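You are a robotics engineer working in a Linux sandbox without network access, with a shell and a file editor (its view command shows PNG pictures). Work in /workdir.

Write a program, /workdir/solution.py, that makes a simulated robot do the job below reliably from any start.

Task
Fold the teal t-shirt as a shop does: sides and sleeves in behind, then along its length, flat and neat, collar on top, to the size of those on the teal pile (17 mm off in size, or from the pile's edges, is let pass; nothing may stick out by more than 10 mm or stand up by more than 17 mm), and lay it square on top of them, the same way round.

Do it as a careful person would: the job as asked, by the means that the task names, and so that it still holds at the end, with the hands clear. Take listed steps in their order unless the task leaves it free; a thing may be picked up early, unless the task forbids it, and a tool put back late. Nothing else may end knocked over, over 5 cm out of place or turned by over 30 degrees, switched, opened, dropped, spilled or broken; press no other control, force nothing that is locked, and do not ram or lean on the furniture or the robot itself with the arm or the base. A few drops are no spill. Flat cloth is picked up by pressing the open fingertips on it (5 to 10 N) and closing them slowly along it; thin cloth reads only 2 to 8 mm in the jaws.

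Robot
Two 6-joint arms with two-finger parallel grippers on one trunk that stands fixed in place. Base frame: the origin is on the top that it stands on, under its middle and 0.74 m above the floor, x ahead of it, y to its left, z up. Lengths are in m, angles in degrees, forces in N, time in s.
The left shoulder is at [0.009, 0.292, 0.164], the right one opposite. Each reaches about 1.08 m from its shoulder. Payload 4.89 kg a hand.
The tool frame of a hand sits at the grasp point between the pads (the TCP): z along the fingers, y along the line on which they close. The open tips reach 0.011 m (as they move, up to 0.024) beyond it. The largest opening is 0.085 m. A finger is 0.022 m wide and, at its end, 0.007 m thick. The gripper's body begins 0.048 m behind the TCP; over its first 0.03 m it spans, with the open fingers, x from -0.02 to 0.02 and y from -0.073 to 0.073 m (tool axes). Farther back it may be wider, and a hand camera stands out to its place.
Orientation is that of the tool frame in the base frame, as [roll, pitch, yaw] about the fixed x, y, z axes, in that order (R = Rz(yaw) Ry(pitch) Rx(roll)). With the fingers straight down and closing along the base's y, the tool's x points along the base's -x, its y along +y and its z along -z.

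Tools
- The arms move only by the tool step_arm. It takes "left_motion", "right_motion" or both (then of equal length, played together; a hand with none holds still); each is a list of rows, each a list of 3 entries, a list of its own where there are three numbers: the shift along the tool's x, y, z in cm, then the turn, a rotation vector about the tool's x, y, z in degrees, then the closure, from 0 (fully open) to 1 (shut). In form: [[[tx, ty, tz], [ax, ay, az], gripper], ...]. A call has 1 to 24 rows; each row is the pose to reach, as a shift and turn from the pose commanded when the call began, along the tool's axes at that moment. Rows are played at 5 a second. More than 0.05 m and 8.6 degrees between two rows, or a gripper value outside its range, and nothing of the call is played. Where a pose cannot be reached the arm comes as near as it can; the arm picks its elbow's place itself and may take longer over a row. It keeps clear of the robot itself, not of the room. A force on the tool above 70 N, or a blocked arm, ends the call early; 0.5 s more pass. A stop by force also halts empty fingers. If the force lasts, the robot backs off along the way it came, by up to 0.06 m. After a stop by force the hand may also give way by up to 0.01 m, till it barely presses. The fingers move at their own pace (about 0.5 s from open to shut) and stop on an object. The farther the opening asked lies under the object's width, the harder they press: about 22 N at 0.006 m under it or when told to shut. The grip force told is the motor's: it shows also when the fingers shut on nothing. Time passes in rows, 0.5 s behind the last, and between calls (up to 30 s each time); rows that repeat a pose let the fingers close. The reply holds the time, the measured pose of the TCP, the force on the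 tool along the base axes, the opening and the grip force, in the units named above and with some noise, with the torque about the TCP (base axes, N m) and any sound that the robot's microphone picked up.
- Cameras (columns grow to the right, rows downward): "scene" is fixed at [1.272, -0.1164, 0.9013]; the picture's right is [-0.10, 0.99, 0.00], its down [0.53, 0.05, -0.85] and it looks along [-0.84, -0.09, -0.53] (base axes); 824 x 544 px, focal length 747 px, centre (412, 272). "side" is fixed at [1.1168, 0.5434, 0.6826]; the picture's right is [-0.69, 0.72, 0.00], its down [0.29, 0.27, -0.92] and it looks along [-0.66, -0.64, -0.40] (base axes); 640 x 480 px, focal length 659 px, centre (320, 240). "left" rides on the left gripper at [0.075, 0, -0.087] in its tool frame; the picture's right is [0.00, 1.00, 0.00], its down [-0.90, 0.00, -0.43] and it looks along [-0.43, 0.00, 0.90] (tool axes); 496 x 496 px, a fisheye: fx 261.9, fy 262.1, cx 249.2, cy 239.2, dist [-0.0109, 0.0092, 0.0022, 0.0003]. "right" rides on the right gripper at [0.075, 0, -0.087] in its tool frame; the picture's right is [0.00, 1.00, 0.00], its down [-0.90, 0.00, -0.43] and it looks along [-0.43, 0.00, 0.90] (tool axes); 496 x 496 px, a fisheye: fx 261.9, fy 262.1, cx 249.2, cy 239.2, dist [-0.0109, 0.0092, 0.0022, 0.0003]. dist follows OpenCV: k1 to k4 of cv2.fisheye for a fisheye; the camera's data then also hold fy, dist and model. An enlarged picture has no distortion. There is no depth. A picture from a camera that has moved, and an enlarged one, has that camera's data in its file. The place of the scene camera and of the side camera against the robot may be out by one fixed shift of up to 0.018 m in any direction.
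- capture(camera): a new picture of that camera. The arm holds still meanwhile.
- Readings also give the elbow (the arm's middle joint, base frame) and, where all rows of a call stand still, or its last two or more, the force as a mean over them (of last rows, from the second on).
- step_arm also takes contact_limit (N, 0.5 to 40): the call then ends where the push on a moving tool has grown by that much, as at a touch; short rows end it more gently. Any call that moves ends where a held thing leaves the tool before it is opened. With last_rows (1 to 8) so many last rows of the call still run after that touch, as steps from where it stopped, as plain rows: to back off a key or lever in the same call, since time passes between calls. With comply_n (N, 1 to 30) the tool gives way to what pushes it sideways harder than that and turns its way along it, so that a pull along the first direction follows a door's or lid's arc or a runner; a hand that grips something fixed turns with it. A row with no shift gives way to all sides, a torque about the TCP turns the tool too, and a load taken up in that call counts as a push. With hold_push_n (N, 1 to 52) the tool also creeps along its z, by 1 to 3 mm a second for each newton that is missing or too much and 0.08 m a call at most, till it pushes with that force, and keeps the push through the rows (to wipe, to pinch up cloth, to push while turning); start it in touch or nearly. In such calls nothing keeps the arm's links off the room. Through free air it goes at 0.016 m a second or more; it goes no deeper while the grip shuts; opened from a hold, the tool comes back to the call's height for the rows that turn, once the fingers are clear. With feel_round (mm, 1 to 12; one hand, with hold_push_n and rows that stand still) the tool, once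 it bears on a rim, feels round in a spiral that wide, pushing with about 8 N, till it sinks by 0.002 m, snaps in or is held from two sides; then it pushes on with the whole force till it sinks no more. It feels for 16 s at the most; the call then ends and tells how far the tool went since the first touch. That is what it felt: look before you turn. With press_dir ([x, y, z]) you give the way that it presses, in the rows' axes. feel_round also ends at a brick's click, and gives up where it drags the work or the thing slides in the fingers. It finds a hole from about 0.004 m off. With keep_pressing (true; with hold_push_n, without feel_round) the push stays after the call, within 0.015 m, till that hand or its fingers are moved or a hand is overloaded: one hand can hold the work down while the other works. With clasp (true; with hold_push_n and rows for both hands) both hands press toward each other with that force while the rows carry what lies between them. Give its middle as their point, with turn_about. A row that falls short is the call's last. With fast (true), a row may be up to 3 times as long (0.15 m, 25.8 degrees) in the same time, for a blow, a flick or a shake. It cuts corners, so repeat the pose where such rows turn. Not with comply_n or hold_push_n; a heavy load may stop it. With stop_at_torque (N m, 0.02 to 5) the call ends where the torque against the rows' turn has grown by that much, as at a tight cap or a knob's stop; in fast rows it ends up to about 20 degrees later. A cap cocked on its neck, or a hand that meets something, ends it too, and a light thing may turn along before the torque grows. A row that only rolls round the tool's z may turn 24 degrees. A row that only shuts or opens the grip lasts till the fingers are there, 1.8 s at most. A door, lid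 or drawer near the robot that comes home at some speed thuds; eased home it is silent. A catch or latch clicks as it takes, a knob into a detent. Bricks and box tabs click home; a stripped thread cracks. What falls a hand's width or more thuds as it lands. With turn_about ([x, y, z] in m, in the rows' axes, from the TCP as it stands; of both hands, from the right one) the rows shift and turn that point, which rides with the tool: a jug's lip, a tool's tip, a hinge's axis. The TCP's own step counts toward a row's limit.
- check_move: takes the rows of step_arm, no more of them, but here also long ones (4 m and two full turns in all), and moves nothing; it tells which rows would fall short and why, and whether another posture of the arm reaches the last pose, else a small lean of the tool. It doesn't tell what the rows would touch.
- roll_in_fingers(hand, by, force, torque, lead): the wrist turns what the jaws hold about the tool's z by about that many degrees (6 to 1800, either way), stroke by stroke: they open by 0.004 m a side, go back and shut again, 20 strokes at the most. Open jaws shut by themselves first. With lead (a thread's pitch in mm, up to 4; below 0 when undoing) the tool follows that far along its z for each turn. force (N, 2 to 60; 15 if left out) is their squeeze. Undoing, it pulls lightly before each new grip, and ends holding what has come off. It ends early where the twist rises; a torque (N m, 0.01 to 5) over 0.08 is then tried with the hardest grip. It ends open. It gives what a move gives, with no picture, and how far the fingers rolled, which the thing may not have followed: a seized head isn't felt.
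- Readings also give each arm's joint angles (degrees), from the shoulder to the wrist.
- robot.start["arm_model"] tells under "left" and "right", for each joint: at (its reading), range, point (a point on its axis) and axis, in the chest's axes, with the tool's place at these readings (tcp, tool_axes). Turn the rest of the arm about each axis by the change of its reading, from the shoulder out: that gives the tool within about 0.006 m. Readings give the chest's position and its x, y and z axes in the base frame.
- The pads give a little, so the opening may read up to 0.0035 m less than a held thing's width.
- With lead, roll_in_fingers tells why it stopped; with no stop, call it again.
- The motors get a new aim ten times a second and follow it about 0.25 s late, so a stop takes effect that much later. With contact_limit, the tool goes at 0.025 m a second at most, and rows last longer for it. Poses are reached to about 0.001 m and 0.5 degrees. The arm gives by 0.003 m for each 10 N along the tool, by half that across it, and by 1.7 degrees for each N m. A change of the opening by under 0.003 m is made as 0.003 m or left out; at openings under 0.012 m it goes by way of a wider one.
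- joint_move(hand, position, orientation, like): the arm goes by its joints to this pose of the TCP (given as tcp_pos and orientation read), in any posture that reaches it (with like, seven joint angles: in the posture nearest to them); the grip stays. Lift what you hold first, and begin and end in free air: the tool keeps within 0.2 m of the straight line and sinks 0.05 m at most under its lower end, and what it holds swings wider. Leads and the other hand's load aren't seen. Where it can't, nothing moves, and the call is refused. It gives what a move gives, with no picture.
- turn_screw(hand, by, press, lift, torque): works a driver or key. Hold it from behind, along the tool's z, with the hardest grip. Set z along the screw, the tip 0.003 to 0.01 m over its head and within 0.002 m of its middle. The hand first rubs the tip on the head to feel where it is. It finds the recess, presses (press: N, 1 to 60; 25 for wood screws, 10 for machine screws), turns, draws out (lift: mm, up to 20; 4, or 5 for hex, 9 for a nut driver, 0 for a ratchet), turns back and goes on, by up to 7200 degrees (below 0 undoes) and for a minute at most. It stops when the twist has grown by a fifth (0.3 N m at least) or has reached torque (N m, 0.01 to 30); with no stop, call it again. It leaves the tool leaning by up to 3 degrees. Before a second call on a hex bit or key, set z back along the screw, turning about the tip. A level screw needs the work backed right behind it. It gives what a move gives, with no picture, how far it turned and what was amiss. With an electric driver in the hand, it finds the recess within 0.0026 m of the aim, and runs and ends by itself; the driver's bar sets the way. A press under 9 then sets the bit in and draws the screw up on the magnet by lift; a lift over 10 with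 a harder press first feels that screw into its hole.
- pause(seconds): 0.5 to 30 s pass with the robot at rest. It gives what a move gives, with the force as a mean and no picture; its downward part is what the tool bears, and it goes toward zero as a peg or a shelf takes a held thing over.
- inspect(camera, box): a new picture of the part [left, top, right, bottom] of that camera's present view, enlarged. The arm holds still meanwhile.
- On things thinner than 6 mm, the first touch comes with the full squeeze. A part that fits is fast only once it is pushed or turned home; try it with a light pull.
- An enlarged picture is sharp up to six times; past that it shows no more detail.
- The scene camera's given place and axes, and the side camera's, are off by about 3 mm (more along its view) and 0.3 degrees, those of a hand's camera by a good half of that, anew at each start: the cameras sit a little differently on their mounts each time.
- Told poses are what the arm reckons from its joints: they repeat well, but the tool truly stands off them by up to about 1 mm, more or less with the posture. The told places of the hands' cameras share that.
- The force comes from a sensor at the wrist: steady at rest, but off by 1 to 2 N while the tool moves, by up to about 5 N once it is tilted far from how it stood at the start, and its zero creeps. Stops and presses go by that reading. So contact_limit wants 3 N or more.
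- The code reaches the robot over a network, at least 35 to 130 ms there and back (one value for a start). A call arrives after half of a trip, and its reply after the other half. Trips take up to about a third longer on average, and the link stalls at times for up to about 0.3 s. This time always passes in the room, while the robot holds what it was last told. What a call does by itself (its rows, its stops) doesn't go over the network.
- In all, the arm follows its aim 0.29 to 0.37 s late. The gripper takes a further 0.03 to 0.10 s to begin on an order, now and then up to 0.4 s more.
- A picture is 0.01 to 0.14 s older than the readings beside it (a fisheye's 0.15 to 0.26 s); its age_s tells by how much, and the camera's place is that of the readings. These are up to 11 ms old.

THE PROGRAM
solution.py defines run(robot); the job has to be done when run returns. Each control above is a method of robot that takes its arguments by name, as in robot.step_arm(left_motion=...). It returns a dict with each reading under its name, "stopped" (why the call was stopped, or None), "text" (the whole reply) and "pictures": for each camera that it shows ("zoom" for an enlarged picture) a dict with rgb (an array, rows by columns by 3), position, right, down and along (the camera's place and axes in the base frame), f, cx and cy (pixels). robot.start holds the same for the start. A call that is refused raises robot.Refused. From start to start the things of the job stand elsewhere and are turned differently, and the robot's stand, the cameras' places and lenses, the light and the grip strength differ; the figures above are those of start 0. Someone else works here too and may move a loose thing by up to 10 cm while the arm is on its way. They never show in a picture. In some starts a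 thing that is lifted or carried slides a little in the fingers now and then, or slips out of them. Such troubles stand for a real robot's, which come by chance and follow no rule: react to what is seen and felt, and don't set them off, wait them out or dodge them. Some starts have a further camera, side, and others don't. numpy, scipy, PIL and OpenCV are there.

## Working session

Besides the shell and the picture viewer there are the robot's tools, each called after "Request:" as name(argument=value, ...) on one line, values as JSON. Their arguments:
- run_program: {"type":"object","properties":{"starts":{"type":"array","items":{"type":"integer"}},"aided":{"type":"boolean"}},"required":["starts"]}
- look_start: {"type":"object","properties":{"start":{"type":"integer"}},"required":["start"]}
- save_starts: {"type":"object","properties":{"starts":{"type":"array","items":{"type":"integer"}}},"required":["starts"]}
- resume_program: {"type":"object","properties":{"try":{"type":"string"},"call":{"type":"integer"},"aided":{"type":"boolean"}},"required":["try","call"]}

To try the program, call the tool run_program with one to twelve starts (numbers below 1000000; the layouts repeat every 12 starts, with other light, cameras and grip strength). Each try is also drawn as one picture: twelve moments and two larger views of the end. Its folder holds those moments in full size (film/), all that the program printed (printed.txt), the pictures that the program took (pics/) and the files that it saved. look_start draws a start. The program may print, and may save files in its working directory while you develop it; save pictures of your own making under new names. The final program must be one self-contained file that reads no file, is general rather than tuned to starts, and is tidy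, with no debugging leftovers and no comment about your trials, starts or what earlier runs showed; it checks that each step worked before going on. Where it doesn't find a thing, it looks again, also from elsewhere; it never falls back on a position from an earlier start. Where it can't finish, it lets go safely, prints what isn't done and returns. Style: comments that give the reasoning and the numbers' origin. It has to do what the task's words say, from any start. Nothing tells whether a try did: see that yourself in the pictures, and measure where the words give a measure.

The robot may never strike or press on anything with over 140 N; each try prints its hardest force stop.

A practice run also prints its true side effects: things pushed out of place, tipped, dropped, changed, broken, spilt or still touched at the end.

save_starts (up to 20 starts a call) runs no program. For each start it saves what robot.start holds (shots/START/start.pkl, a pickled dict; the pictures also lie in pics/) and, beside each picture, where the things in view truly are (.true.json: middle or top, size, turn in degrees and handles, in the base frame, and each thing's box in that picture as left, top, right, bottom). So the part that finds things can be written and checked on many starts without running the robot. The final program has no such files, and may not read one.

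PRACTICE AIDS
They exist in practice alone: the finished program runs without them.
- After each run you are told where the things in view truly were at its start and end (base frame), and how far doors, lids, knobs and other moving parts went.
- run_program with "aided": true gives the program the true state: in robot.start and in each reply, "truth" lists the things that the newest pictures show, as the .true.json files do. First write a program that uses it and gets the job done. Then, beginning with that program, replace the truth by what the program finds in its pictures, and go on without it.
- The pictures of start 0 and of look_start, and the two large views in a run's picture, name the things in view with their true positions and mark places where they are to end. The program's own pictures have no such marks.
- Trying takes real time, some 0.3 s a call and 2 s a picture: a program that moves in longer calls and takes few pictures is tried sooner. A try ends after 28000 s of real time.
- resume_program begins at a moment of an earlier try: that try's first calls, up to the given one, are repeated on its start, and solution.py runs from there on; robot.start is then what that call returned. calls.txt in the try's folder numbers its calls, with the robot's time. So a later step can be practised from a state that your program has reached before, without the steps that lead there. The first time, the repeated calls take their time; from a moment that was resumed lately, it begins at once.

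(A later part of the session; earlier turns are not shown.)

View /workdir/tmp/a.png

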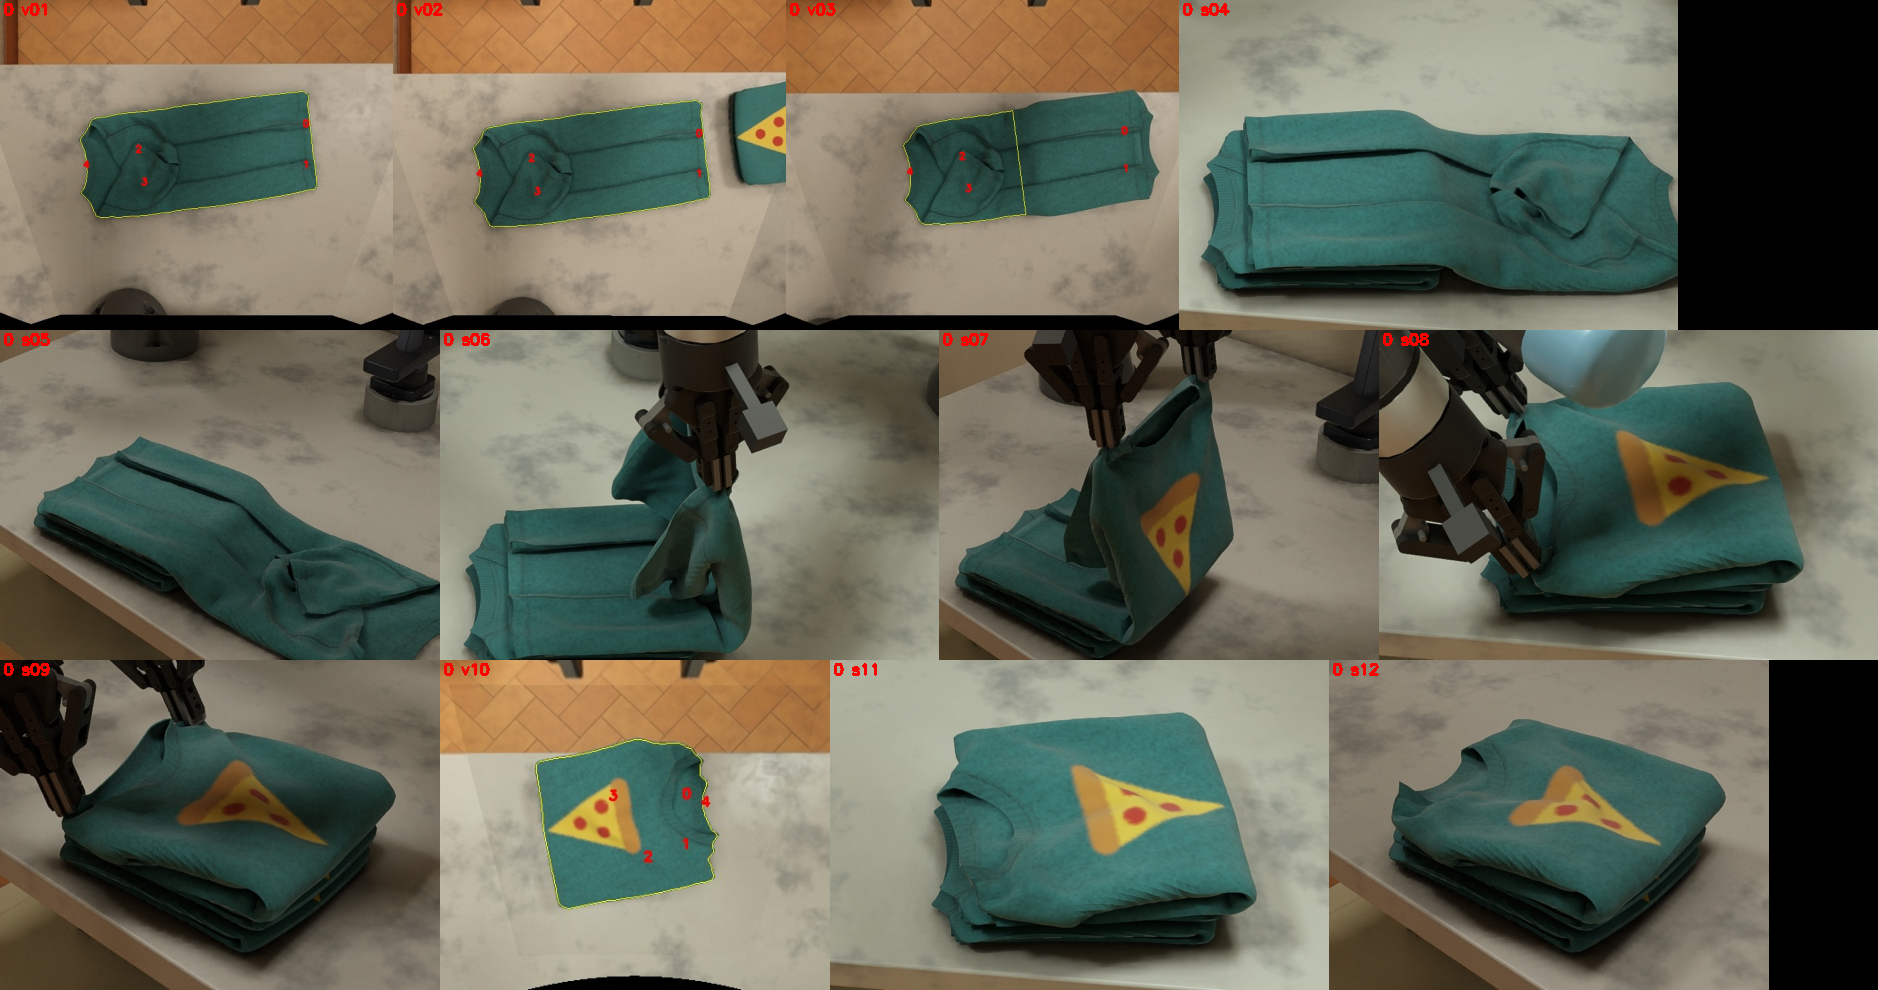

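```bash
cd /workdir && ls && wc -l src/*.py dev/*.py && cat dev/build.sh && cat src/arm.py
```

```text
dev
old
pics
runs
shots
solution.py
src
start0
tmp
   415 src/arm.py
   533 src/job.py
   239 src/see.py
   149 dev/base.py
    39 dev/cal.py
    33 dev/cal2.py
    25 dev/cam.py
    22 dev/col.py
    56 dev/debug.py
    69 dev/dry.py
    17 dev/e1.py
    19 dev/e2.py
    45 dev/e3.py
    43 dev/e4.py
    86 dev/e5.py
    90 dev/e6.py
    22 dev/fake.py
    64 dev/fitc.py
    22 dev/fitc2.py
     4 dev/keys.py
    25 dev/kin.py
     8 dev/lib.py
    11 dev/mont.py
    26 dev/r0.py
    17 dev/r1.py
    20 dev/r2.py
    12 dev/r3.py
    27 dev/r4.py
     7 dev/rep.py
    15 dev/t1.py
    11 dev/t2.py
    41 dev/t3.py
    11 dev/t4.py
     7 dev/t5.py
     5 dev/t6.py
    12 dev/t7.py
    11 dev/t8.py
     6 dev/var.py
    35 dev/vis.py
    16 dev/vs.py
    10 dev/x0.py
    21 dev/x1.py
  2346 total
cd /workdir; cat src/arm.py src/see.py src/job.py dev/keys.py dev/debug.py dev/var.py $1 > solution.py
"""Fold the teal t-shirt as a shop does and lay it on the pile.

The shirt is shaken out by laying it down from two corners until it lies flat on its
face; its sides, then its length are folded; the packet is turned the pile's way round,
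hung from both hands and laid on the pile. Every step ends with a look from a hand camera.

Places and directions on the top are complex numbers, x + iy in the base frame (m).
"""
import cv2
import numpy as np
from scipy.spatial import cKDTree
from scipy.spatial.transform import Rotation

HANDS = ('left', 'right')
SIDE = {'left': 1, 'right': -1}
OTHER = {'left': 'right', 'right': 'left'}
UP = np.array([0.0, 0.0, 1.0])


class Trouble(Exception):
    """A step did not work; the hands let go and the job goes on from what is then seen."""


def norm(v):
    return np.linalg.norm(v, axis=-1)


def unit(v):
    return v / np.maximum(norm(v), 1e-9)[..., None]


def way(z):
    """The direction of a complex number, as one of length 1."""
    return z / np.maximum(np.abs(z), 1e-9)


def degrees(z):
    return np.degrees(np.angle(z))


def heading(angle):
    return np.exp(1j * np.radians(angle))


def xy(z):
    return np.stack([np.real(z), np.imag(z)], -1)


# ---------------------------------------------------------------- the arms' geometry

TIP = 0.024          # the shut fingertips end this far beyond the TCP
WIDEST = 0.085       # the largest opening


def pose(place, z, yaw=0.0, lean=0j, opening=0.0):
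    """A hand's pose: shut fingertips' x, y, z, yaw, lean in x and y, opening.

    At yaw 0 the jaws close along y and the camera is on the robot's side. The lean points
    where the fingertips point and is as long as the tilt from upright in degrees.
    """
    return np.array([place.real, place.imag, z, yaw, lean.real, lean.imag, opening])


def axes(poses):
    """The tool's axes (as columns) for each pose."""
    c, s = np.cos(np.radians(poses[..., 3])), np.sin(np.radians(poses[..., 3]))
    o = 0 * c
    upright = np.stack([np.stack(row, -1) for row in ((-c, -s, o), (-s, c, o), (o, o, o - 1))], -2)
    tilt = np.radians(np.stack([poses[..., 5], -poses[..., 4], o], -1))
    return Rotation.from_rotvec(tilt.reshape(-1, 3)).as_matrix().reshape(upright.shape) @ upright


def drawn_back(opening):
    """How much shorter open fingers are than shut ones: 0.057 m links give the 0.013 m told."""
    return 0.057 - np.sqrt(0.057 ** 2 - (max(opening, 0.01) / 2 - 0.005) ** 2)


# The robot stops short of itself but does not say how to get round, and does not guard its
# grippers from each other. So moves are checked on a model of rods, with the link lengths of
# arm_model and radii read off the pictures: base, shoulder, upper arm, elbow, forearm, two
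# wrist links, flange, gripper, fingers, camera and the box opposite the camera.
RADII = np.array([.105, .09, .08, .09, .066, .05, .047, .046, .028, .02, .025, .02])
OWN_PAIRS = np.array([(i, j) for i in range(3) for j in range(6, 12)] + [(4, 10), (4, 11)]).T
BASE = 0.06 + 0.42j                                  # the left arm's; the right one is opposite
MAST = np.array([[0.0, 0.0, 0.0], [-0.06, 0.0, 1.0]])


def rod_gap(a, b):
    """The least distance between line segments a and b."""
    def dot(p, q):
        return np.einsum('...k,...k->...', p, q)
    u, v, w = a[..., 1, :] - a[..., 0, :], b[..., 1, :] - b[..., 0, :], a[..., 0, :] - b[..., 0, :]
    uu, uv, vv, uw, vw = dot(u, u) + 1e-9, dot(u, v), dot(v, v) + 1e-9, dot(u, w), dot(v, w)
    s = np.clip((uv * vw - vv * uw) / (uu * vv - uv * uv + 1e-12), 0, 1)
    t = np.clip((uv * s + vw) / vv, 0, 1)
    s = np.clip((uv * t - uw) / uu, 0, 1)
    return norm(w + s[..., None] * u - t[..., None] * v)


def arm_rods(hand, poses):
    """One arm's rods for each pose (elbow up), and the squared depth to which it breaks limits."""
    mirror = np.array([1, SIDE[hand], 1.0])
    x, y, z = np.moveaxis(axes(poses), -1, 0) * mirror
    tip = poses[:, :3] * mirror
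    base = np.array([BASE.real, BASE.imag, 0.164]) + 0 * tip
    flange = tip - 0.266 * z
    radius = norm((flange - base)[:, :2])
    swing = (np.arctan2((flange - base)[:, 1], (flange - base)[:, 0])
             + np.arcsin(np.minimum(1, 0.1335 / radius)))
    out = np.stack([np.cos(swing), np.sin(swing), 0 * swing], -1)
    across = np.cross(UP, out)
    link = np.cross(z, across)
    wrist = flange - 0.1 * unit(link)
    ahead, above = ((wrist - base) * out).sum(-1), (wrist - base)[:, 2]
    reach = np.hypot(ahead, above)
    bend = np.arccos(np.clip((reach ** 2 - 0.425 ** 2 - 0.392 ** 2) / (2 * 0.425 * 0.392), -1, 1))
    rise = np.arctan2(ahead, above) - np.arctan2(0.392 * np.sin(bend), 0.425 + 0.392 * np.cos(bend))
    elbow = base + 0.425 * (out * np.sin(rise)[:, None] + UP * np.cos(rise)[:, None])
    body, jaw = (0.04 + 0.1 * poses[:, 6:]) * y, poses[:, 6:] / 2 * y
    rods = mirror * np.stack([np.stack(ends, 1) for ends in (
        (base - 0.16 * UP, base + 0.01 * UP),
        (base, base - 0.16 * across),
        (base - 0.138 * across, elbow - 0.138 * across),
        (elbow - 0.02 * across, elbow - 0.15 * across),
        (elbow - 0.007 * across, wrist + 0.127 * across),
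        (wrist + 0.16 * across, wrist),
        (wrist - 0.01 * unit(link), flange),
        (flange - 0.02 * z, flange + 0.13 * z),
        (tip - 0.09 * z - body, tip - 0.09 * z + body),
        (tip - 0.03 * z - jaw, tip - 0.03 * z + jaw),
        (tip - 0.115 * z + 0.075 * x, tip - 0.13 * z + 0.03 * x),
        (tip - 0.14 * z - 0.05 * x, tip - 0.14 * z))], 1)
    i, j = OWN_PAIRS
    depth = np.c_[
        RADII[i] + RADII[j] + 0.006 - rod_gap(rods[:, i], rods[:, j]),
        0.15 - rod_gap(rods[:, 0], rods[:, 5]),
        RADII[2:8] + 0.02 - rod_gap(rods[:, 2:8], MAST),
        RADII[8:] + 0.048 - rod_gap(rods[:, 8:], MAST),            # its foot is wider
        -0.15 - rods[:, 2:5, :, 0].min(-1),                        # a wall may stand behind
        rods[:, 4:, :, 0].max(-1) + RADII[4:] - 0.69,              # and one ahead
        (RADII + 0.004 - rods[..., 2].min(-1))[:, [5, 6, 7, 8, 10, 11]],      # the top
        0.18 - radius, reach - 0.79, 0.16 - reach,                 # folded up or stretched out
        0.2 * (0.4 - norm(link)),                                  # the wrist's dead point
        0.002 * (np.abs(SIDE[hand] * poses[:, 3] - np.degrees(swing)) - 155),
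        0.003 * (norm(poses[:, 4:6]) - 62)]
    return rods, (np.maximum(depth, 0) ** 2).sum(1)


def overlap(left, right):
    """The squared depth to which the two arms' rods come nearer each other than 0.012 m."""
    depth = RADII[:, None] + RADII + 0.012 - rod_gap(left[:, :, None], right[:, None])
    return (np.maximum(depth, 0) ** 2).sum((1, 2))


def strain(rows):
    """How deep (m) each row of poses for both hands breaks any limit; 0 where it is clear."""
    (left, a), (right, b) = arm_rods('left', rows['left']), arm_rods('right', rows['right'])
    return np.sqrt(a + b + overlap(left, right))


def relax(rows, hands, freedom):
    """Lean the given hands, in place and smoothly over 5 rows, till the rows are clear.

    The fingertips stay where they are; `freedom` is 0 for a row that must not change.
    Returns the worst strain that is left.
    """
    leans = [(hand, k) for hand in hands for k in (4, 5)]
    index = np.arange(len(freedom))
    spread = np.maximum(0, 1 - np.abs(index[:, None] - index) / 5)
    for _ in range(25):
        now = strain(rows)
        bad = np.flatnonzero((now > 0.001) & (freedom > 0))
        if not len(bad):
            break
        probe = {hand: np.tile(rows[hand][bad], (len(leans), 1, 1)) for hand in HANDS}
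        for n, (hand, k) in enumerate(leans):
            probe[hand][n, :, k] += 0.5
        probed = strain({hand: probe[hand].reshape(-1, 7) for hand in HANDS})
        slope = (probed.reshape(len(leans), -1) - now[bad]).T / 0.5
        step = -unit(slope) * np.minimum(6, (now[bad] + 0.002) / np.maximum(norm(slope), 1e-5))[:, None]
        weight = spread[:, bad] * now[bad] / now[bad].max()
        change = weight @ step / np.maximum(weight.sum(1), 1e-9)[:, None]
        for n, (hand, k) in enumerate(leans):
            rows[hand][:, k] += change[:, n] * spread[:, bad].max(1) * freedom
    return strain(rows)[1:].max()


def grips(hand, place, inward, opening, like=0.0, leeway=20.0, level=0.0):
    """Poses on the top whose jaws close within `leeway` degrees of `inward`, best first.

    The inner finger comes down on `place`. Both fingertips have to touch, so the hand may
    only tilt about the closing line. Best is upright, along `inward`, with a yaw near `like`.
    """
    off, turn, tilt = (grid.ravel() for grid in np.meshgrid(
        np.linspace(-leeway, leeway, 5), np.arange(-360, 361, 180), np.arange(-48, 49, 6.0)))
    yaw = degrees(inward) - 90 + off + turn
    poses = np.c_[xy(place - opening / 2 * inward * heading(off)),
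                  level + 0.011 * np.abs(np.sin(np.radians(tilt))),        # a finger's half width dips
                  yaw, xy(tilt * heading(yaw)), np.full(len(yaw), opening)]
    cost = (off / 20) ** 2 + (tilt / 22) ** 2 + ((yaw - like) / 90) ** 2
    clear = arm_rods(hand, poses)[1] + arm_rods(hand, poses + pose(0j, 0.07))[1] < 1e-6
    best = np.flatnonzero(clear)[np.argsort(cost[clear])][:60]
    return poses[best], cost[best]


# ---------------------------------------------------------------- moving the arms

class Arms:
    """Turns lists of poses into rows of step_arm and keeps track of where the hands are."""

    def __init__(self, robot):
        self.robot = robot
        self.reply = robot.start
        self.pose = {hand: pose(0j, 0, opening=min(WIDEST, self.width(hand))) for hand in HANDS}
        self.aim = {}
        for hand in HANDS:
            self.take_reading(hand)

    def take_reading(self, hand):
        """Take the measured pose as the commanded one, as the robot does after a stop."""
        tcp = np.array(self.reply[hand + '_tcp_pos'], float)
        tool = Rotation.from_euler('xyz', self.reply[hand + '_orientation'], degrees=True).as_matrix()
        self.aim[hand] = (tcp, tool)
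        lean = way(complex(*tool[:2, 2])) * np.degrees(np.arccos(np.clip(-tool[2, 2], -1, 1)))
        upright = Rotation.from_rotvec([-lean.imag, lean.real, 0], degrees=True).apply(tool[:, 0])
        joints = self.reply[hand + '_joint angles']
        wound = SIDE[hand] * (joints[6] - joints[0])       # tells which turn the yaw is in
        yaw = (degrees(-complex(*upright[:2])) - wound + 180) % 360 - 180 + wound
        tip = tcp + TIP * tool[:, 2]
        self.pose[hand] = pose(complex(*tip[:2]), tip[2], yaw, lean, self.pose[hand][6])

    def place(self, hand):
        return complex(*self.pose[hand][:2])

    def height(self, hand):
        return self.pose[hand][2]

    def force(self, hand):
        return np.array(self.reply[hand + '_contact_force'], float)

    def width(self, hand):
        return self.reply[hand + '_gripper_width']

    def moved(self, hand, by=0j, up=0.0, lean=None, opening=None):
        """The hand's present pose with some changes."""
        new = self.pose[hand] + pose(by, up)
        if lean is not None:
            new[4:6] = xy(lean)
        if opening is not None:
            new[6] = opening
        return new

    def plan(self, ways, step=0.047, exact=0, start=None):
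        """Rows through the waypoints, `step` apart (one value, or one for each leg).

        The last `exact` waypoints keep their lean. Returns the rows and their worst strain.
        """
        start = start or self.pose
        ways = {hand: list(np.atleast_2d(points)) for hand, points in ways.items()}
        legs = max(map(len, ways.values()))
        points = {hand: [start[hand]] + ways.get(hand, []) for hand in HANDS}
        points = {hand: p + p[-1:] * (legs + 1 - len(p)) for hand, p in points.items()}
        rows, ends = {hand: [start[hand]] for hand in HANDS}, [0]
        for leg, length in enumerate(np.broadcast_to(step, legs)):
            change = {hand: points[hand][leg + 1] - points[hand][leg] for hand in HANDS}
            count = int(np.ceil(max(0.1, *(max(norm(c[:3]) / length, norm(c[3:6]) / 8.4)
                                           for c in change.values()))))
            for hand in HANDS:       # the opening changes at once: in steps the jaws would flutter
                rows[hand] += [np.r_[(points[hand][leg] + change[hand] * k / count)[:6],
                                     points[hand][leg + 1][6]] for k in range(1, count + 1)]
            ends.append(ends[-1] + count)
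        rows = {hand: np.array(rows[hand]) for hand in HANDS}
        index = np.arange(ends[-1] + 1)
        freedom = np.minimum(1, index / 1.5)
        if exact:
            freedom = np.minimum(freedom, np.clip((ends[-exact] - index) / 1.5, 0, 1))
        return rows, relax(rows, list(ways), freedom)

    def move(self, ways, step=0.047, exact=0, **options):
        """Move the hands through their waypoints; returns whether a contact_limit ended it."""
        rows, worst = self.plan(ways, step, exact)
        if worst > 0.002: log('STRAIN', worst, [rows[h][strain(rows).argmax()] for h in HANDS])  #D
        if worst > 0.025:
            raise Trouble('the arms have no clear way')
        aims = {hand: [(*self.aim[hand], None)] for hand in ways}
        for i in range(1, len(rows['left'])):
            legs = {}
            for hand in ways:
                tcp, tool, _ = aims[hand][-1]
                new = axes(rows[hand][i])
                legs[hand] = (tcp, tool, rows[hand][i, :3] - TIP * new[:, 2] - tcp,
                              Rotation.from_matrix(tool.T @ new).as_rotvec())
            # Leaning can take a row past the 0.05 m and 8.6 degrees allowed: then split it.
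            parts = int(np.ceil(max(0.1, *(max(norm(shift) / 0.0497, np.degrees(norm(turn)) / 8.55)
                                           for _, _, shift, turn in legs.values()))))
            for hand, (tcp, tool, shift, turn) in legs.items():
                aims[hand] += [(tcp + shift * k, tool @ Rotation.from_rotvec(turn * k).as_matrix(),
                                rows[hand][i, 6]) for k in np.arange(1, parts + 1) / parts]
        for first in range(1, len(aims[next(iter(ways))]), 24):
            if self.play({hand: aims[hand][first:first + 24] for hand in ways}, options):
                return True
        for hand in ways:
            self.pose[hand] = rows[hand][-1]
        return False

    def play(self, aims, options):
        """One call of step_arm; returns whether a contact_limit ended it."""
        motions = {}
        for hand, rows in aims.items():
            origin, frame = self.aim[hand]
            motions[hand + '_motion'] = [
                [(100 * frame.T @ (tcp - origin)).tolist(),
                 Rotation.from_matrix(frame.T @ tool).as_rotvec(degrees=True).tolist(),
                 float(1 - opening / WIDEST)] for tcp, tool, opening in rows]
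        try:
            self.reply = self.robot.step_arm(**motions, **options)
        except self.robot.Refused as refusal:
            for hand in aims:
                self.take_reading(hand)
            raise Trouble(f'a move was refused: {refusal}')
        for hand, rows in aims.items():
            self.aim[hand], self.pose[hand][6] = rows[-1][:2], rows[-1][2]
        missed = max(norm(self.aim[hand][0] - self.reply[hand + '_tcp_pos']) for hand in aims)
        stopped = self.reply['stopped']
        log_step(self, aims, missed)  #D
        if stopped or missed > 0.02:
            for hand in aims:
                self.take_reading(hand)
            if not (stopped and 'contact_limit' in options):
                raise Trouble(stopped or 'a hand fell short of its aim')
        return bool(stopped)

    def choose(self, wanted):
        """The best grips (hand: arguments of `grips`) that keep the arms apart, or None."""
        poses, costs, rods = {}, {}, {}
        for hand in HANDS:
            poses[hand], costs[hand] = (grips(hand, *wanted[hand]) if hand in wanted
                                        else (self.pose[hand][None], np.zeros(1)))
            if not len(costs[hand]):
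                return None
            rods[hand] = arm_rods(hand, poses[hand])[0]
        total = costs['left'][:, None] + costs['right']
        order = np.argsort(total.ravel())
        for first in range(0, len(order), 200):
            i, j = np.unravel_index(order[first:first + 200], total.shape)
            clear = np.flatnonzero(overlap(rods['left'][i], rods['right'][j]) < 1e-6)
            if len(clear):
                return {hand: poses[hand][k[clear[0]]] for hand, k in zip(HANDS, (i, j)) if hand in wanted}
        return None

    def pinch(self, wanted, thickness=0.002, hover=0.07):
        """Press the open fingertips on the cloth with 5 to 10 N and shut them along it."""
        chosen = self.choose(wanted)
        if chosen is None:
            raise Trouble('the cloth is out of reach')
        inward = {hand: way(wanted[hand][0] - complex(*grip[:2])) for hand, grip in chosen.items()}

        def at(hand, z, opening=None):
            grip = chosen[hand].copy()
            if opening is not None:     # the hand follows the outer finger in, so the inner one does not drag the cloth
                grip += pose(inward[hand] * (grip[6] - opening) / 2 * V.get('scoop', 1), 0, opening=opening - grip[6])
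            grip[2] += z - drawn_back(grip[6]) * np.cos(np.radians(norm(grip[4:6])))
            return grip
        for _ in range(3):
            self.move({hand: [self.moved(hand, up=max(0, hover - self.height(hand)), opening=grip[6]),
                              at(hand, hover), at(hand, thickness + 0.014)] for hand, grip in chosen.items()},
                      exact=2 if hover <= 0.07 else 1)
            unloaded = {hand: self.force(hand)[2] for hand in chosen}
            level = dict.fromkeys(chosen, thickness)
            for _ in range(5):
                self.move({hand: at(hand, level[hand]) for hand in chosen}, exact=1)
                load = {hand: self.force(hand)[2] - unloaded[hand] for hand in chosen}
                # Arm and pads give about 0.001 m for each 2.2 N.
                level = {hand: level[hand] - np.clip((7.5 - load[hand]) / 2200, -0.01, 0.003) for hand in chosen}
                if all(3.5 < load[hand] < 14 for hand in chosen):
                    break
            # Slowly down to 0.012 m; from there the gripper would open again between steps.
            self.move({hand: [at(hand, level[hand], opening) for opening in (*np.linspace(grip[6], 0.013, 4), 0)]
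                       for hand, grip in chosen.items()}, exact=5)
            log('pinched', [(h, round(self.width(h), 4), self.force(h)[2] - unloaded[h]) for h in chosen])  #D
            chosen = {hand: grip + pose(0.004 * inward[hand], 0, opening=0.008) for hand, grip in chosen.items() if not self.holds(hand)}
            if not chosen:
                return
            hover = thickness + 0.03
        raise Trouble('the fingers did not get hold of the cloth')

    def press(self, hand, where, force):
        """Set the fingertips down at the pose `where` or below, till they bear about `force`."""
        start = where + pose(0j, -drawn_back(where[6]))
        self.move({hand: [self.moved(hand, up=max(0, 0.12 - self.height(hand)), opening=where[6]),
                          start + pose(0j, 0.07), start]}, exact=2)
        unloaded = self.force(hand)[2]
        for _ in range(14):
            load = self.force(hand)[2] - unloaded
            if load > 0.7 * force:
                return
            self.move({hand: self.moved(hand, up=-0.004 if load < 0.8 else -0.002)}, exact=1)
        raise Trouble('the fingers found nothing to press on')

    def holds(self, hand):
        """Whether the jaws are shut on cloth: empty they read 0, on a double layer 0.0015 m or more."""
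        return self.pose[hand][6] == 0 and self.width(hand) > 0.0009

    def let_go(self, towards, slide=0.03):
        """Open a little and slide off the cloth (hand: direction), which smooths the pinch out."""
        self.move({hand: [self.moved(hand, by * toward, up, opening=self.width(hand) + 0.018)
                          for by, up in ((0, 0), (slide, 0), (slide + 0.01, 0.06))]
                   for hand, toward in towards.items()}, step=[0.02, 0.02, 0.035])

    def picture(self, hand, box=None):
        reply = self.robot.capture(camera=hand) if box is None else self.robot.inspect(camera=hand, box=box)
        self.seen = reply.get('truth')  #D
        return next(iter(reply['pictures'].values()))
```

```bash
cd /workdir && cat src/see.py
```

```text
# ---------------------------------------------------------------- seeing

CELL = 0.0012        # an enlarged picture of the whole shirt has about this much to a pixel
SPACING = 0.002      # between the points of an outline


def project(picture, places, z):
    """The pixels of places at height z, and whether the picture shows them."""
    offset = np.dstack([np.real(places), np.imag(places), z + 0 * np.real(places)]) - picture['position']
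    x, y, depth = (offset @ np.asarray(picture[axis]) for axis in ('right', 'down', 'along'))
    if picture.get('model') == 'fisheye':
        angle = np.arctan2(np.hypot(x, y), depth)
        bent = angle * np.polyval([*picture['dist'][::-1], 1], angle ** 2)
        scale, shown = bent / np.maximum(np.hypot(x, y), 1e-9), angle < 1.08
    else:
        scale, shown = 1 / np.maximum(depth, 1e-6), depth > 0.01
    u = picture['cx'] + picture['f'] * x * scale
    v = picture['cy'] + picture.get('fy', picture['f']) * y * scale
    rows, columns = picture['rgb'].shape[:2]
    return u, v, shown & (u >= 0) & (u <= columns - 1) & (v >= 0) & (v <= rows - 1)


def area(line):
    """The area inside a closed line, positive where it runs anticlockwise."""
    return np.sum(np.conj(line) * np.roll(line, -1)).imag / 2


def resample(corners):
    """Evenly spaced points along a closed line, anticlockwise."""
    corners = corners if area(corners) > 0 else corners[::-1]
    closed = np.r_[corners, corners[0]]
    run = np.r_[0, np.cumsum(np.abs(np.diff(closed)))]
    return np.interp(np.arange(0, run[-1], SPACING), run, closed)


def tangents(line):
    return way(np.roll(line, -3) - np.roll(line, 3))


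def symmetric(half):
    """The whole outline of a shape from the corners of its left half."""
    return resample(np.r_[half, np.conj(half[::-1])])


def distance_to(polygon, places):
    """How far each place lies outside the polygon (below 0 inside)."""
    contour = xy(polygon).astype(np.float32)
    return -np.array([cv2.pointPolygonTest(contour, (p.real, p.imag), True) for p in np.atleast_1d(places)])


def hull(places):
    return cv2.convexHull(xy(places).astype(np.float32))[:, 0] @ np.array([1, 1j])


class View:
    """Pictures from one place, laid flat on the level z around `centre`, and sorted by colour."""

    def __init__(self, pictures, z, centre, half, cell=CELL):
        self.z, self.cell, self.corner = z, cell, centre + half
        self.eye = np.asarray(pictures[0]['position'])
        self.grid = (self.corner - np.arange(0, 2 * half.real, cell)[:, None]
                     - 1j * np.arange(0, 2 * half.imag, cell))
        self.rgb = np.zeros((*self.grid.shape, 3), np.uint8)
        self.shown = np.zeros(self.grid.shape, bool)
        for picture in pictures:          # the enlarged one comes last and covers the wide one
            u, v, shown = project(picture, self.grid, z)
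            laid = cv2.remap(picture['rgb'], u.astype(np.float32), v.astype(np.float32), cv2.INTER_LINEAR)
            self.rgb[shown] = laid[shown]
            self.shown |= shown
        # Log ratios to green do not depend on brightness; the grey top takes out the colour cast.
        level = cv2.GaussianBlur(self.rgb.astype(np.float32), (0, 0), 0.8) + 2
        red, blue = np.log(level[..., 0] / level[..., 1]), np.log(level[..., 2] / level[..., 1])
        top = (level[..., 1] > 60) & (red > -0.15) & (blue > -0.45) & (self.grid.real < 0.5)
        if top.sum() > 100:
            top &= red - blue <= np.percentile((red - blue)[top], 60)
            red, blue = red - np.median(red[top]), blue - np.median(blue[top])
        # Measured so (red, blue): teal (-0.6, 0.05), the arms' blue caps (-0.3, 0.13), the
        # print's cheese (0.1, -0.7) and crust (0.27, -0.6), floor tiles (0.4, -0.5).
        lit = level[..., 1] > 14
        self.teal = lit & (red + np.minimum(blue, 0) < -0.27) & (red < 0) & (blue < 0.03 - 0.17 * red)
        self.cheese = lit & (blue < -0.25) & (red < -0.3 * blue) & (red >= 0)
        self.crust = lit & (blue < -0.28) & (red < -0.6 * blue) & (red >= -0.3 * blue)
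        self.warm = lit & (blue < -0.25)
        self.floor = lit & (red > 0.2) & (red >= -0.6 * blue)
        near_cheese = cv2.distanceTransform((~self.cheese).astype(np.uint8), cv2.DIST_L2, 3) * cell
        self.crust &= near_cheese < 0.03

    def cells(self, places):
        """Column and row of places."""
        return np.round(xy((self.corner - places) / self.cell)[..., ::-1]).astype(np.int32)

    def inside(self, polygon):
        return cv2.fillPoly(np.zeros(self.grid.shape, np.uint8), [self.cells(polygon)], 1) > 0

    def covered_by(self, polygon, height):
        """What an upright block on that polygon hides on this view's level."""
        eye = complex(*self.eye[:2])
        return hull(np.concatenate([eye + (polygon - eye) * (self.eye[2] - self.z) / (self.eye[2] - z)
                                    for z in (0, height)]))

    def outlines(self, mask, least):
        """The outer lines of the patches of more than `least` square metres, largest first."""
        mask = cv2.morphologyEx(mask.astype(np.uint8), cv2.MORPH_CLOSE, np.ones((3, 3)))
        mask = cv2.morphologyEx(mask, cv2.MORPH_OPEN, np.ones((3, 3)))
        found = []
        for contour in cv2.findContours(mask, cv2.RETR_EXTERNAL, cv2.CHAIN_APPROX_NONE)[0]:
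            if cv2.contourArea(contour) * self.cell ** 2 > least:
                line = self.grid[contour[:, 0, 1], contour[:, 0, 0]]
                found.append(resample((np.roll(line, 1) + 2 * line + np.roll(line, -1)) / 4))
        return sorted(found, key=area, reverse=True)

    def cloth(self):
        return self.teal | self.cheese | self.crust

    def shows_print(self, outline):
        """Whether more of the print than a fingertip's worth shows inside an outline."""
        inside = cv2.erode(self.inside(outline).astype(np.uint8), np.ones((7, 7))) > 0
        return np.sum(self.warm & inside) * self.cell ** 2 > 1e-4


class Outline:
    """The line round a piece of cloth, to which patterns are fitted."""

    TURN = 0.012     # in matching, an edge that is a radian askew counts as this far off

    def __init__(self, points):
        self.points, self.along = points, tangents(points)
        self.tree = cKDTree(np.c_[xy(points), xy(self.TURN * self.along)])

    def corners(self):
        """(place, direction into the cloth, angle) of each corner, judged over 0.024 m each way."""
        ahead, behind = (np.roll(self.points, k) - self.points for k in (-12, 12))
        angle = degrees(behind / ahead) % 360
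        sharpest = np.min([np.roll(angle, k) for k in range(-8, 9)], axis=0)
        return [(self.points[i], way(ahead[i]) * heading(angle[i] / 2), angle[i])
                for i in np.flatnonzero((angle < 145) & (angle <= sharpest))]

    def fit(self, points, along, origin, turn, gates=(0.03, 0.02, 0.012, 0.008, 0.008)):
        """Shift and turn a pattern (origin + turn * points) onto the line, by nearest points.

        Returns origin, turn and how far each of the pattern's points is left from the line.
        """
        for gate in (*gates, None):
            placed = origin + turn * points
            off, nearest = self.tree.query(np.c_[xy(placed), xy(self.TURN * turn * along)])
            if gate is None:
                return origin, turn, off
            normal, middle = 1j * self.along[nearest], placed.mean()
            weight = 1 / (1 + (off / gate) ** 4)
            system = np.c_[xy(normal), (10j * (placed - middle) / normal).real]
            target = ((self.points[nearest] - placed) / normal).real
            x, y, spin = np.linalg.solve((system.T * weight) @ system + np.eye(3), (system.T * weight) @ target)
            origin = middle + (origin - middle) * np.exp(10j * spin) + complex(x, y)
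            turn = turn * np.exp(10j * spin)

    def outermost(self, place, outward, within):
        """The point near `place` that reaches farthest along `outward`, or None."""
        near = self.points[np.abs(self.points - place) < within]
        return near[np.argmax((near / outward).real)] if len(near) else None


def agreement(off):
    """1 for a pattern that lies on the line, falling to 0 as it is left more than 0.008 m off."""
    return np.mean(1 / (1 + (off / 0.008) ** 4))


# The flat shirt, measured from above. The real part runs from the hem's middle to the collar.
HEM, ARMPIT, CUFF, SLEEVE, NECK = 0.158j, 0.252 + 0.158j, 0.236 + 0.192j, 0.30 + 0.24j, 0.415 + 0.05j
SHIRT = symmetric(np.array([HEM, ARMPIT, CUFF, SLEEVE, 0.367 + 0.132j, 0.403 + 0.057j, NECK,
                            0.404 + 0.03j, 0.40 + 0.005j]))
SHIRT_ALONG = tangents(SHIRT)


class Corner:
    """A corner of the pattern as found on an outline, near where (origin, turn) expects it.

    The cloth shears by several degrees without a wrinkle, so each corner is fitted by itself.
    `score` tells how much of the edge within `reach` of it has the pattern's shape.
    """

    def __init__(self, outline, corner, origin, turn, within, reach=0.11):
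        middle = int(reach / SPACING)
        index = (np.argmin(np.abs(SHIRT - corner)) + np.arange(-middle, middle + 1)) % len(SHIRT)
        points, along = SHIRT[index], SHIRT_ALONG[index]
        inward = way(way(points[middle + 15] - corner) + way(points[middle - 15] - corner))
        self.score, self.place, self.inward = 0.0, None, turn * inward
        for place, bisector, _ in outline.corners():
            if abs(place - origin - turn * corner) > within:
                continue
            for guess in (turn, bisector / inward):
                at, turned, off = outline.fit(points, along, place - guess * corner, guess, (0.02, 0.015, 0.01, 0.008))
                tip = outline.outermost(at + turned * corner, -turned * inward, 0.025)
                score = agreement(off)
                if tip is not None and abs(degrees(turned / turn)) < 35 and score > self.score:
                    self.score, self.place, self.inward = score, tip, turned * inward


def fit_shirt(outline):
    """Origin, turn and agreement of the whole pattern where it suits the outline best."""
    centre, fits = outline.points.mean(), []
    for turn in heading(np.arange(0, 360, 20)):
        origin, turn, off = outline.fit(SHIRT[::4], SHIRT_ALONG[::4], centre - turn * SHIRT.mean(), turn,
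                                        (0.06, 0.04, 0.03, 0.02, 0.015, 0.015))
        fits.append((origin, turn, agreement(off / 2)))
    return max(fits, key=lambda fit: fit[2])


# A shirt of the pile seen from above, about its middle; the real part points to its collar.
PILE_HALF = 0.1145 + 0.0945j
PILE_BOX = np.array([PILE_HALF, -np.conj(PILE_HALF), -PILE_HALF, np.conj(PILE_HALF)])
PIZZA = symmetric(np.array([-0.108 + 0.002j, -0.021 + 0.043j, -0.018 + 0.048j, -0.012 + 0.05j,
                            -0.005 + 0.048j, -0.002 + 0.042j]))
PIZZA_ALONG = tangents(PIZZA)


def find_piles(view):
    """(middle, direction of the collar) of each whole print with a folded shirt's worth of teal round it."""
    found, cloth = [], view.cloth()
    for line in view.outlines(view.cheese | view.crust, 0.003):
        patch = view.inside(line)
        if area(line) > 0.01 or min(np.sum(patch & view.crust), np.sum(patch & view.cheese)) < 10:
            continue
        turn = way(view.grid[patch & view.crust].mean() - view.grid[patch & view.cheese].mean())
        middle, turn, off = Outline(line).fit(PIZZA, PIZZA_ALONG, line.mean() - turn * PIZZA.mean(), turn)
        round_it = view.inside(middle + turn * PILE_BOX * 0.85) & view.shown & ~patch
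        if agreement(off * 1.5) > 0.8 and cloth[round_it].mean() > 0.85:
            found.append((middle, turn))
    return found


def front_edge(view, y):
    """The x at which the top ends ahead of the robot around y, or None where no floor shows."""
    strip = view.shown & (np.abs(view.grid.imag - y) < 0.15)
    share = (view.floor & strip).sum(1) / np.maximum(strip.sum(1), 20)
    x = view.grid[:, 0].real
    beyond = x[(share > 0.5) & (x > 0.4)]
    return beyond.min() if len(beyond) * view.cell > 0.02 else None
```

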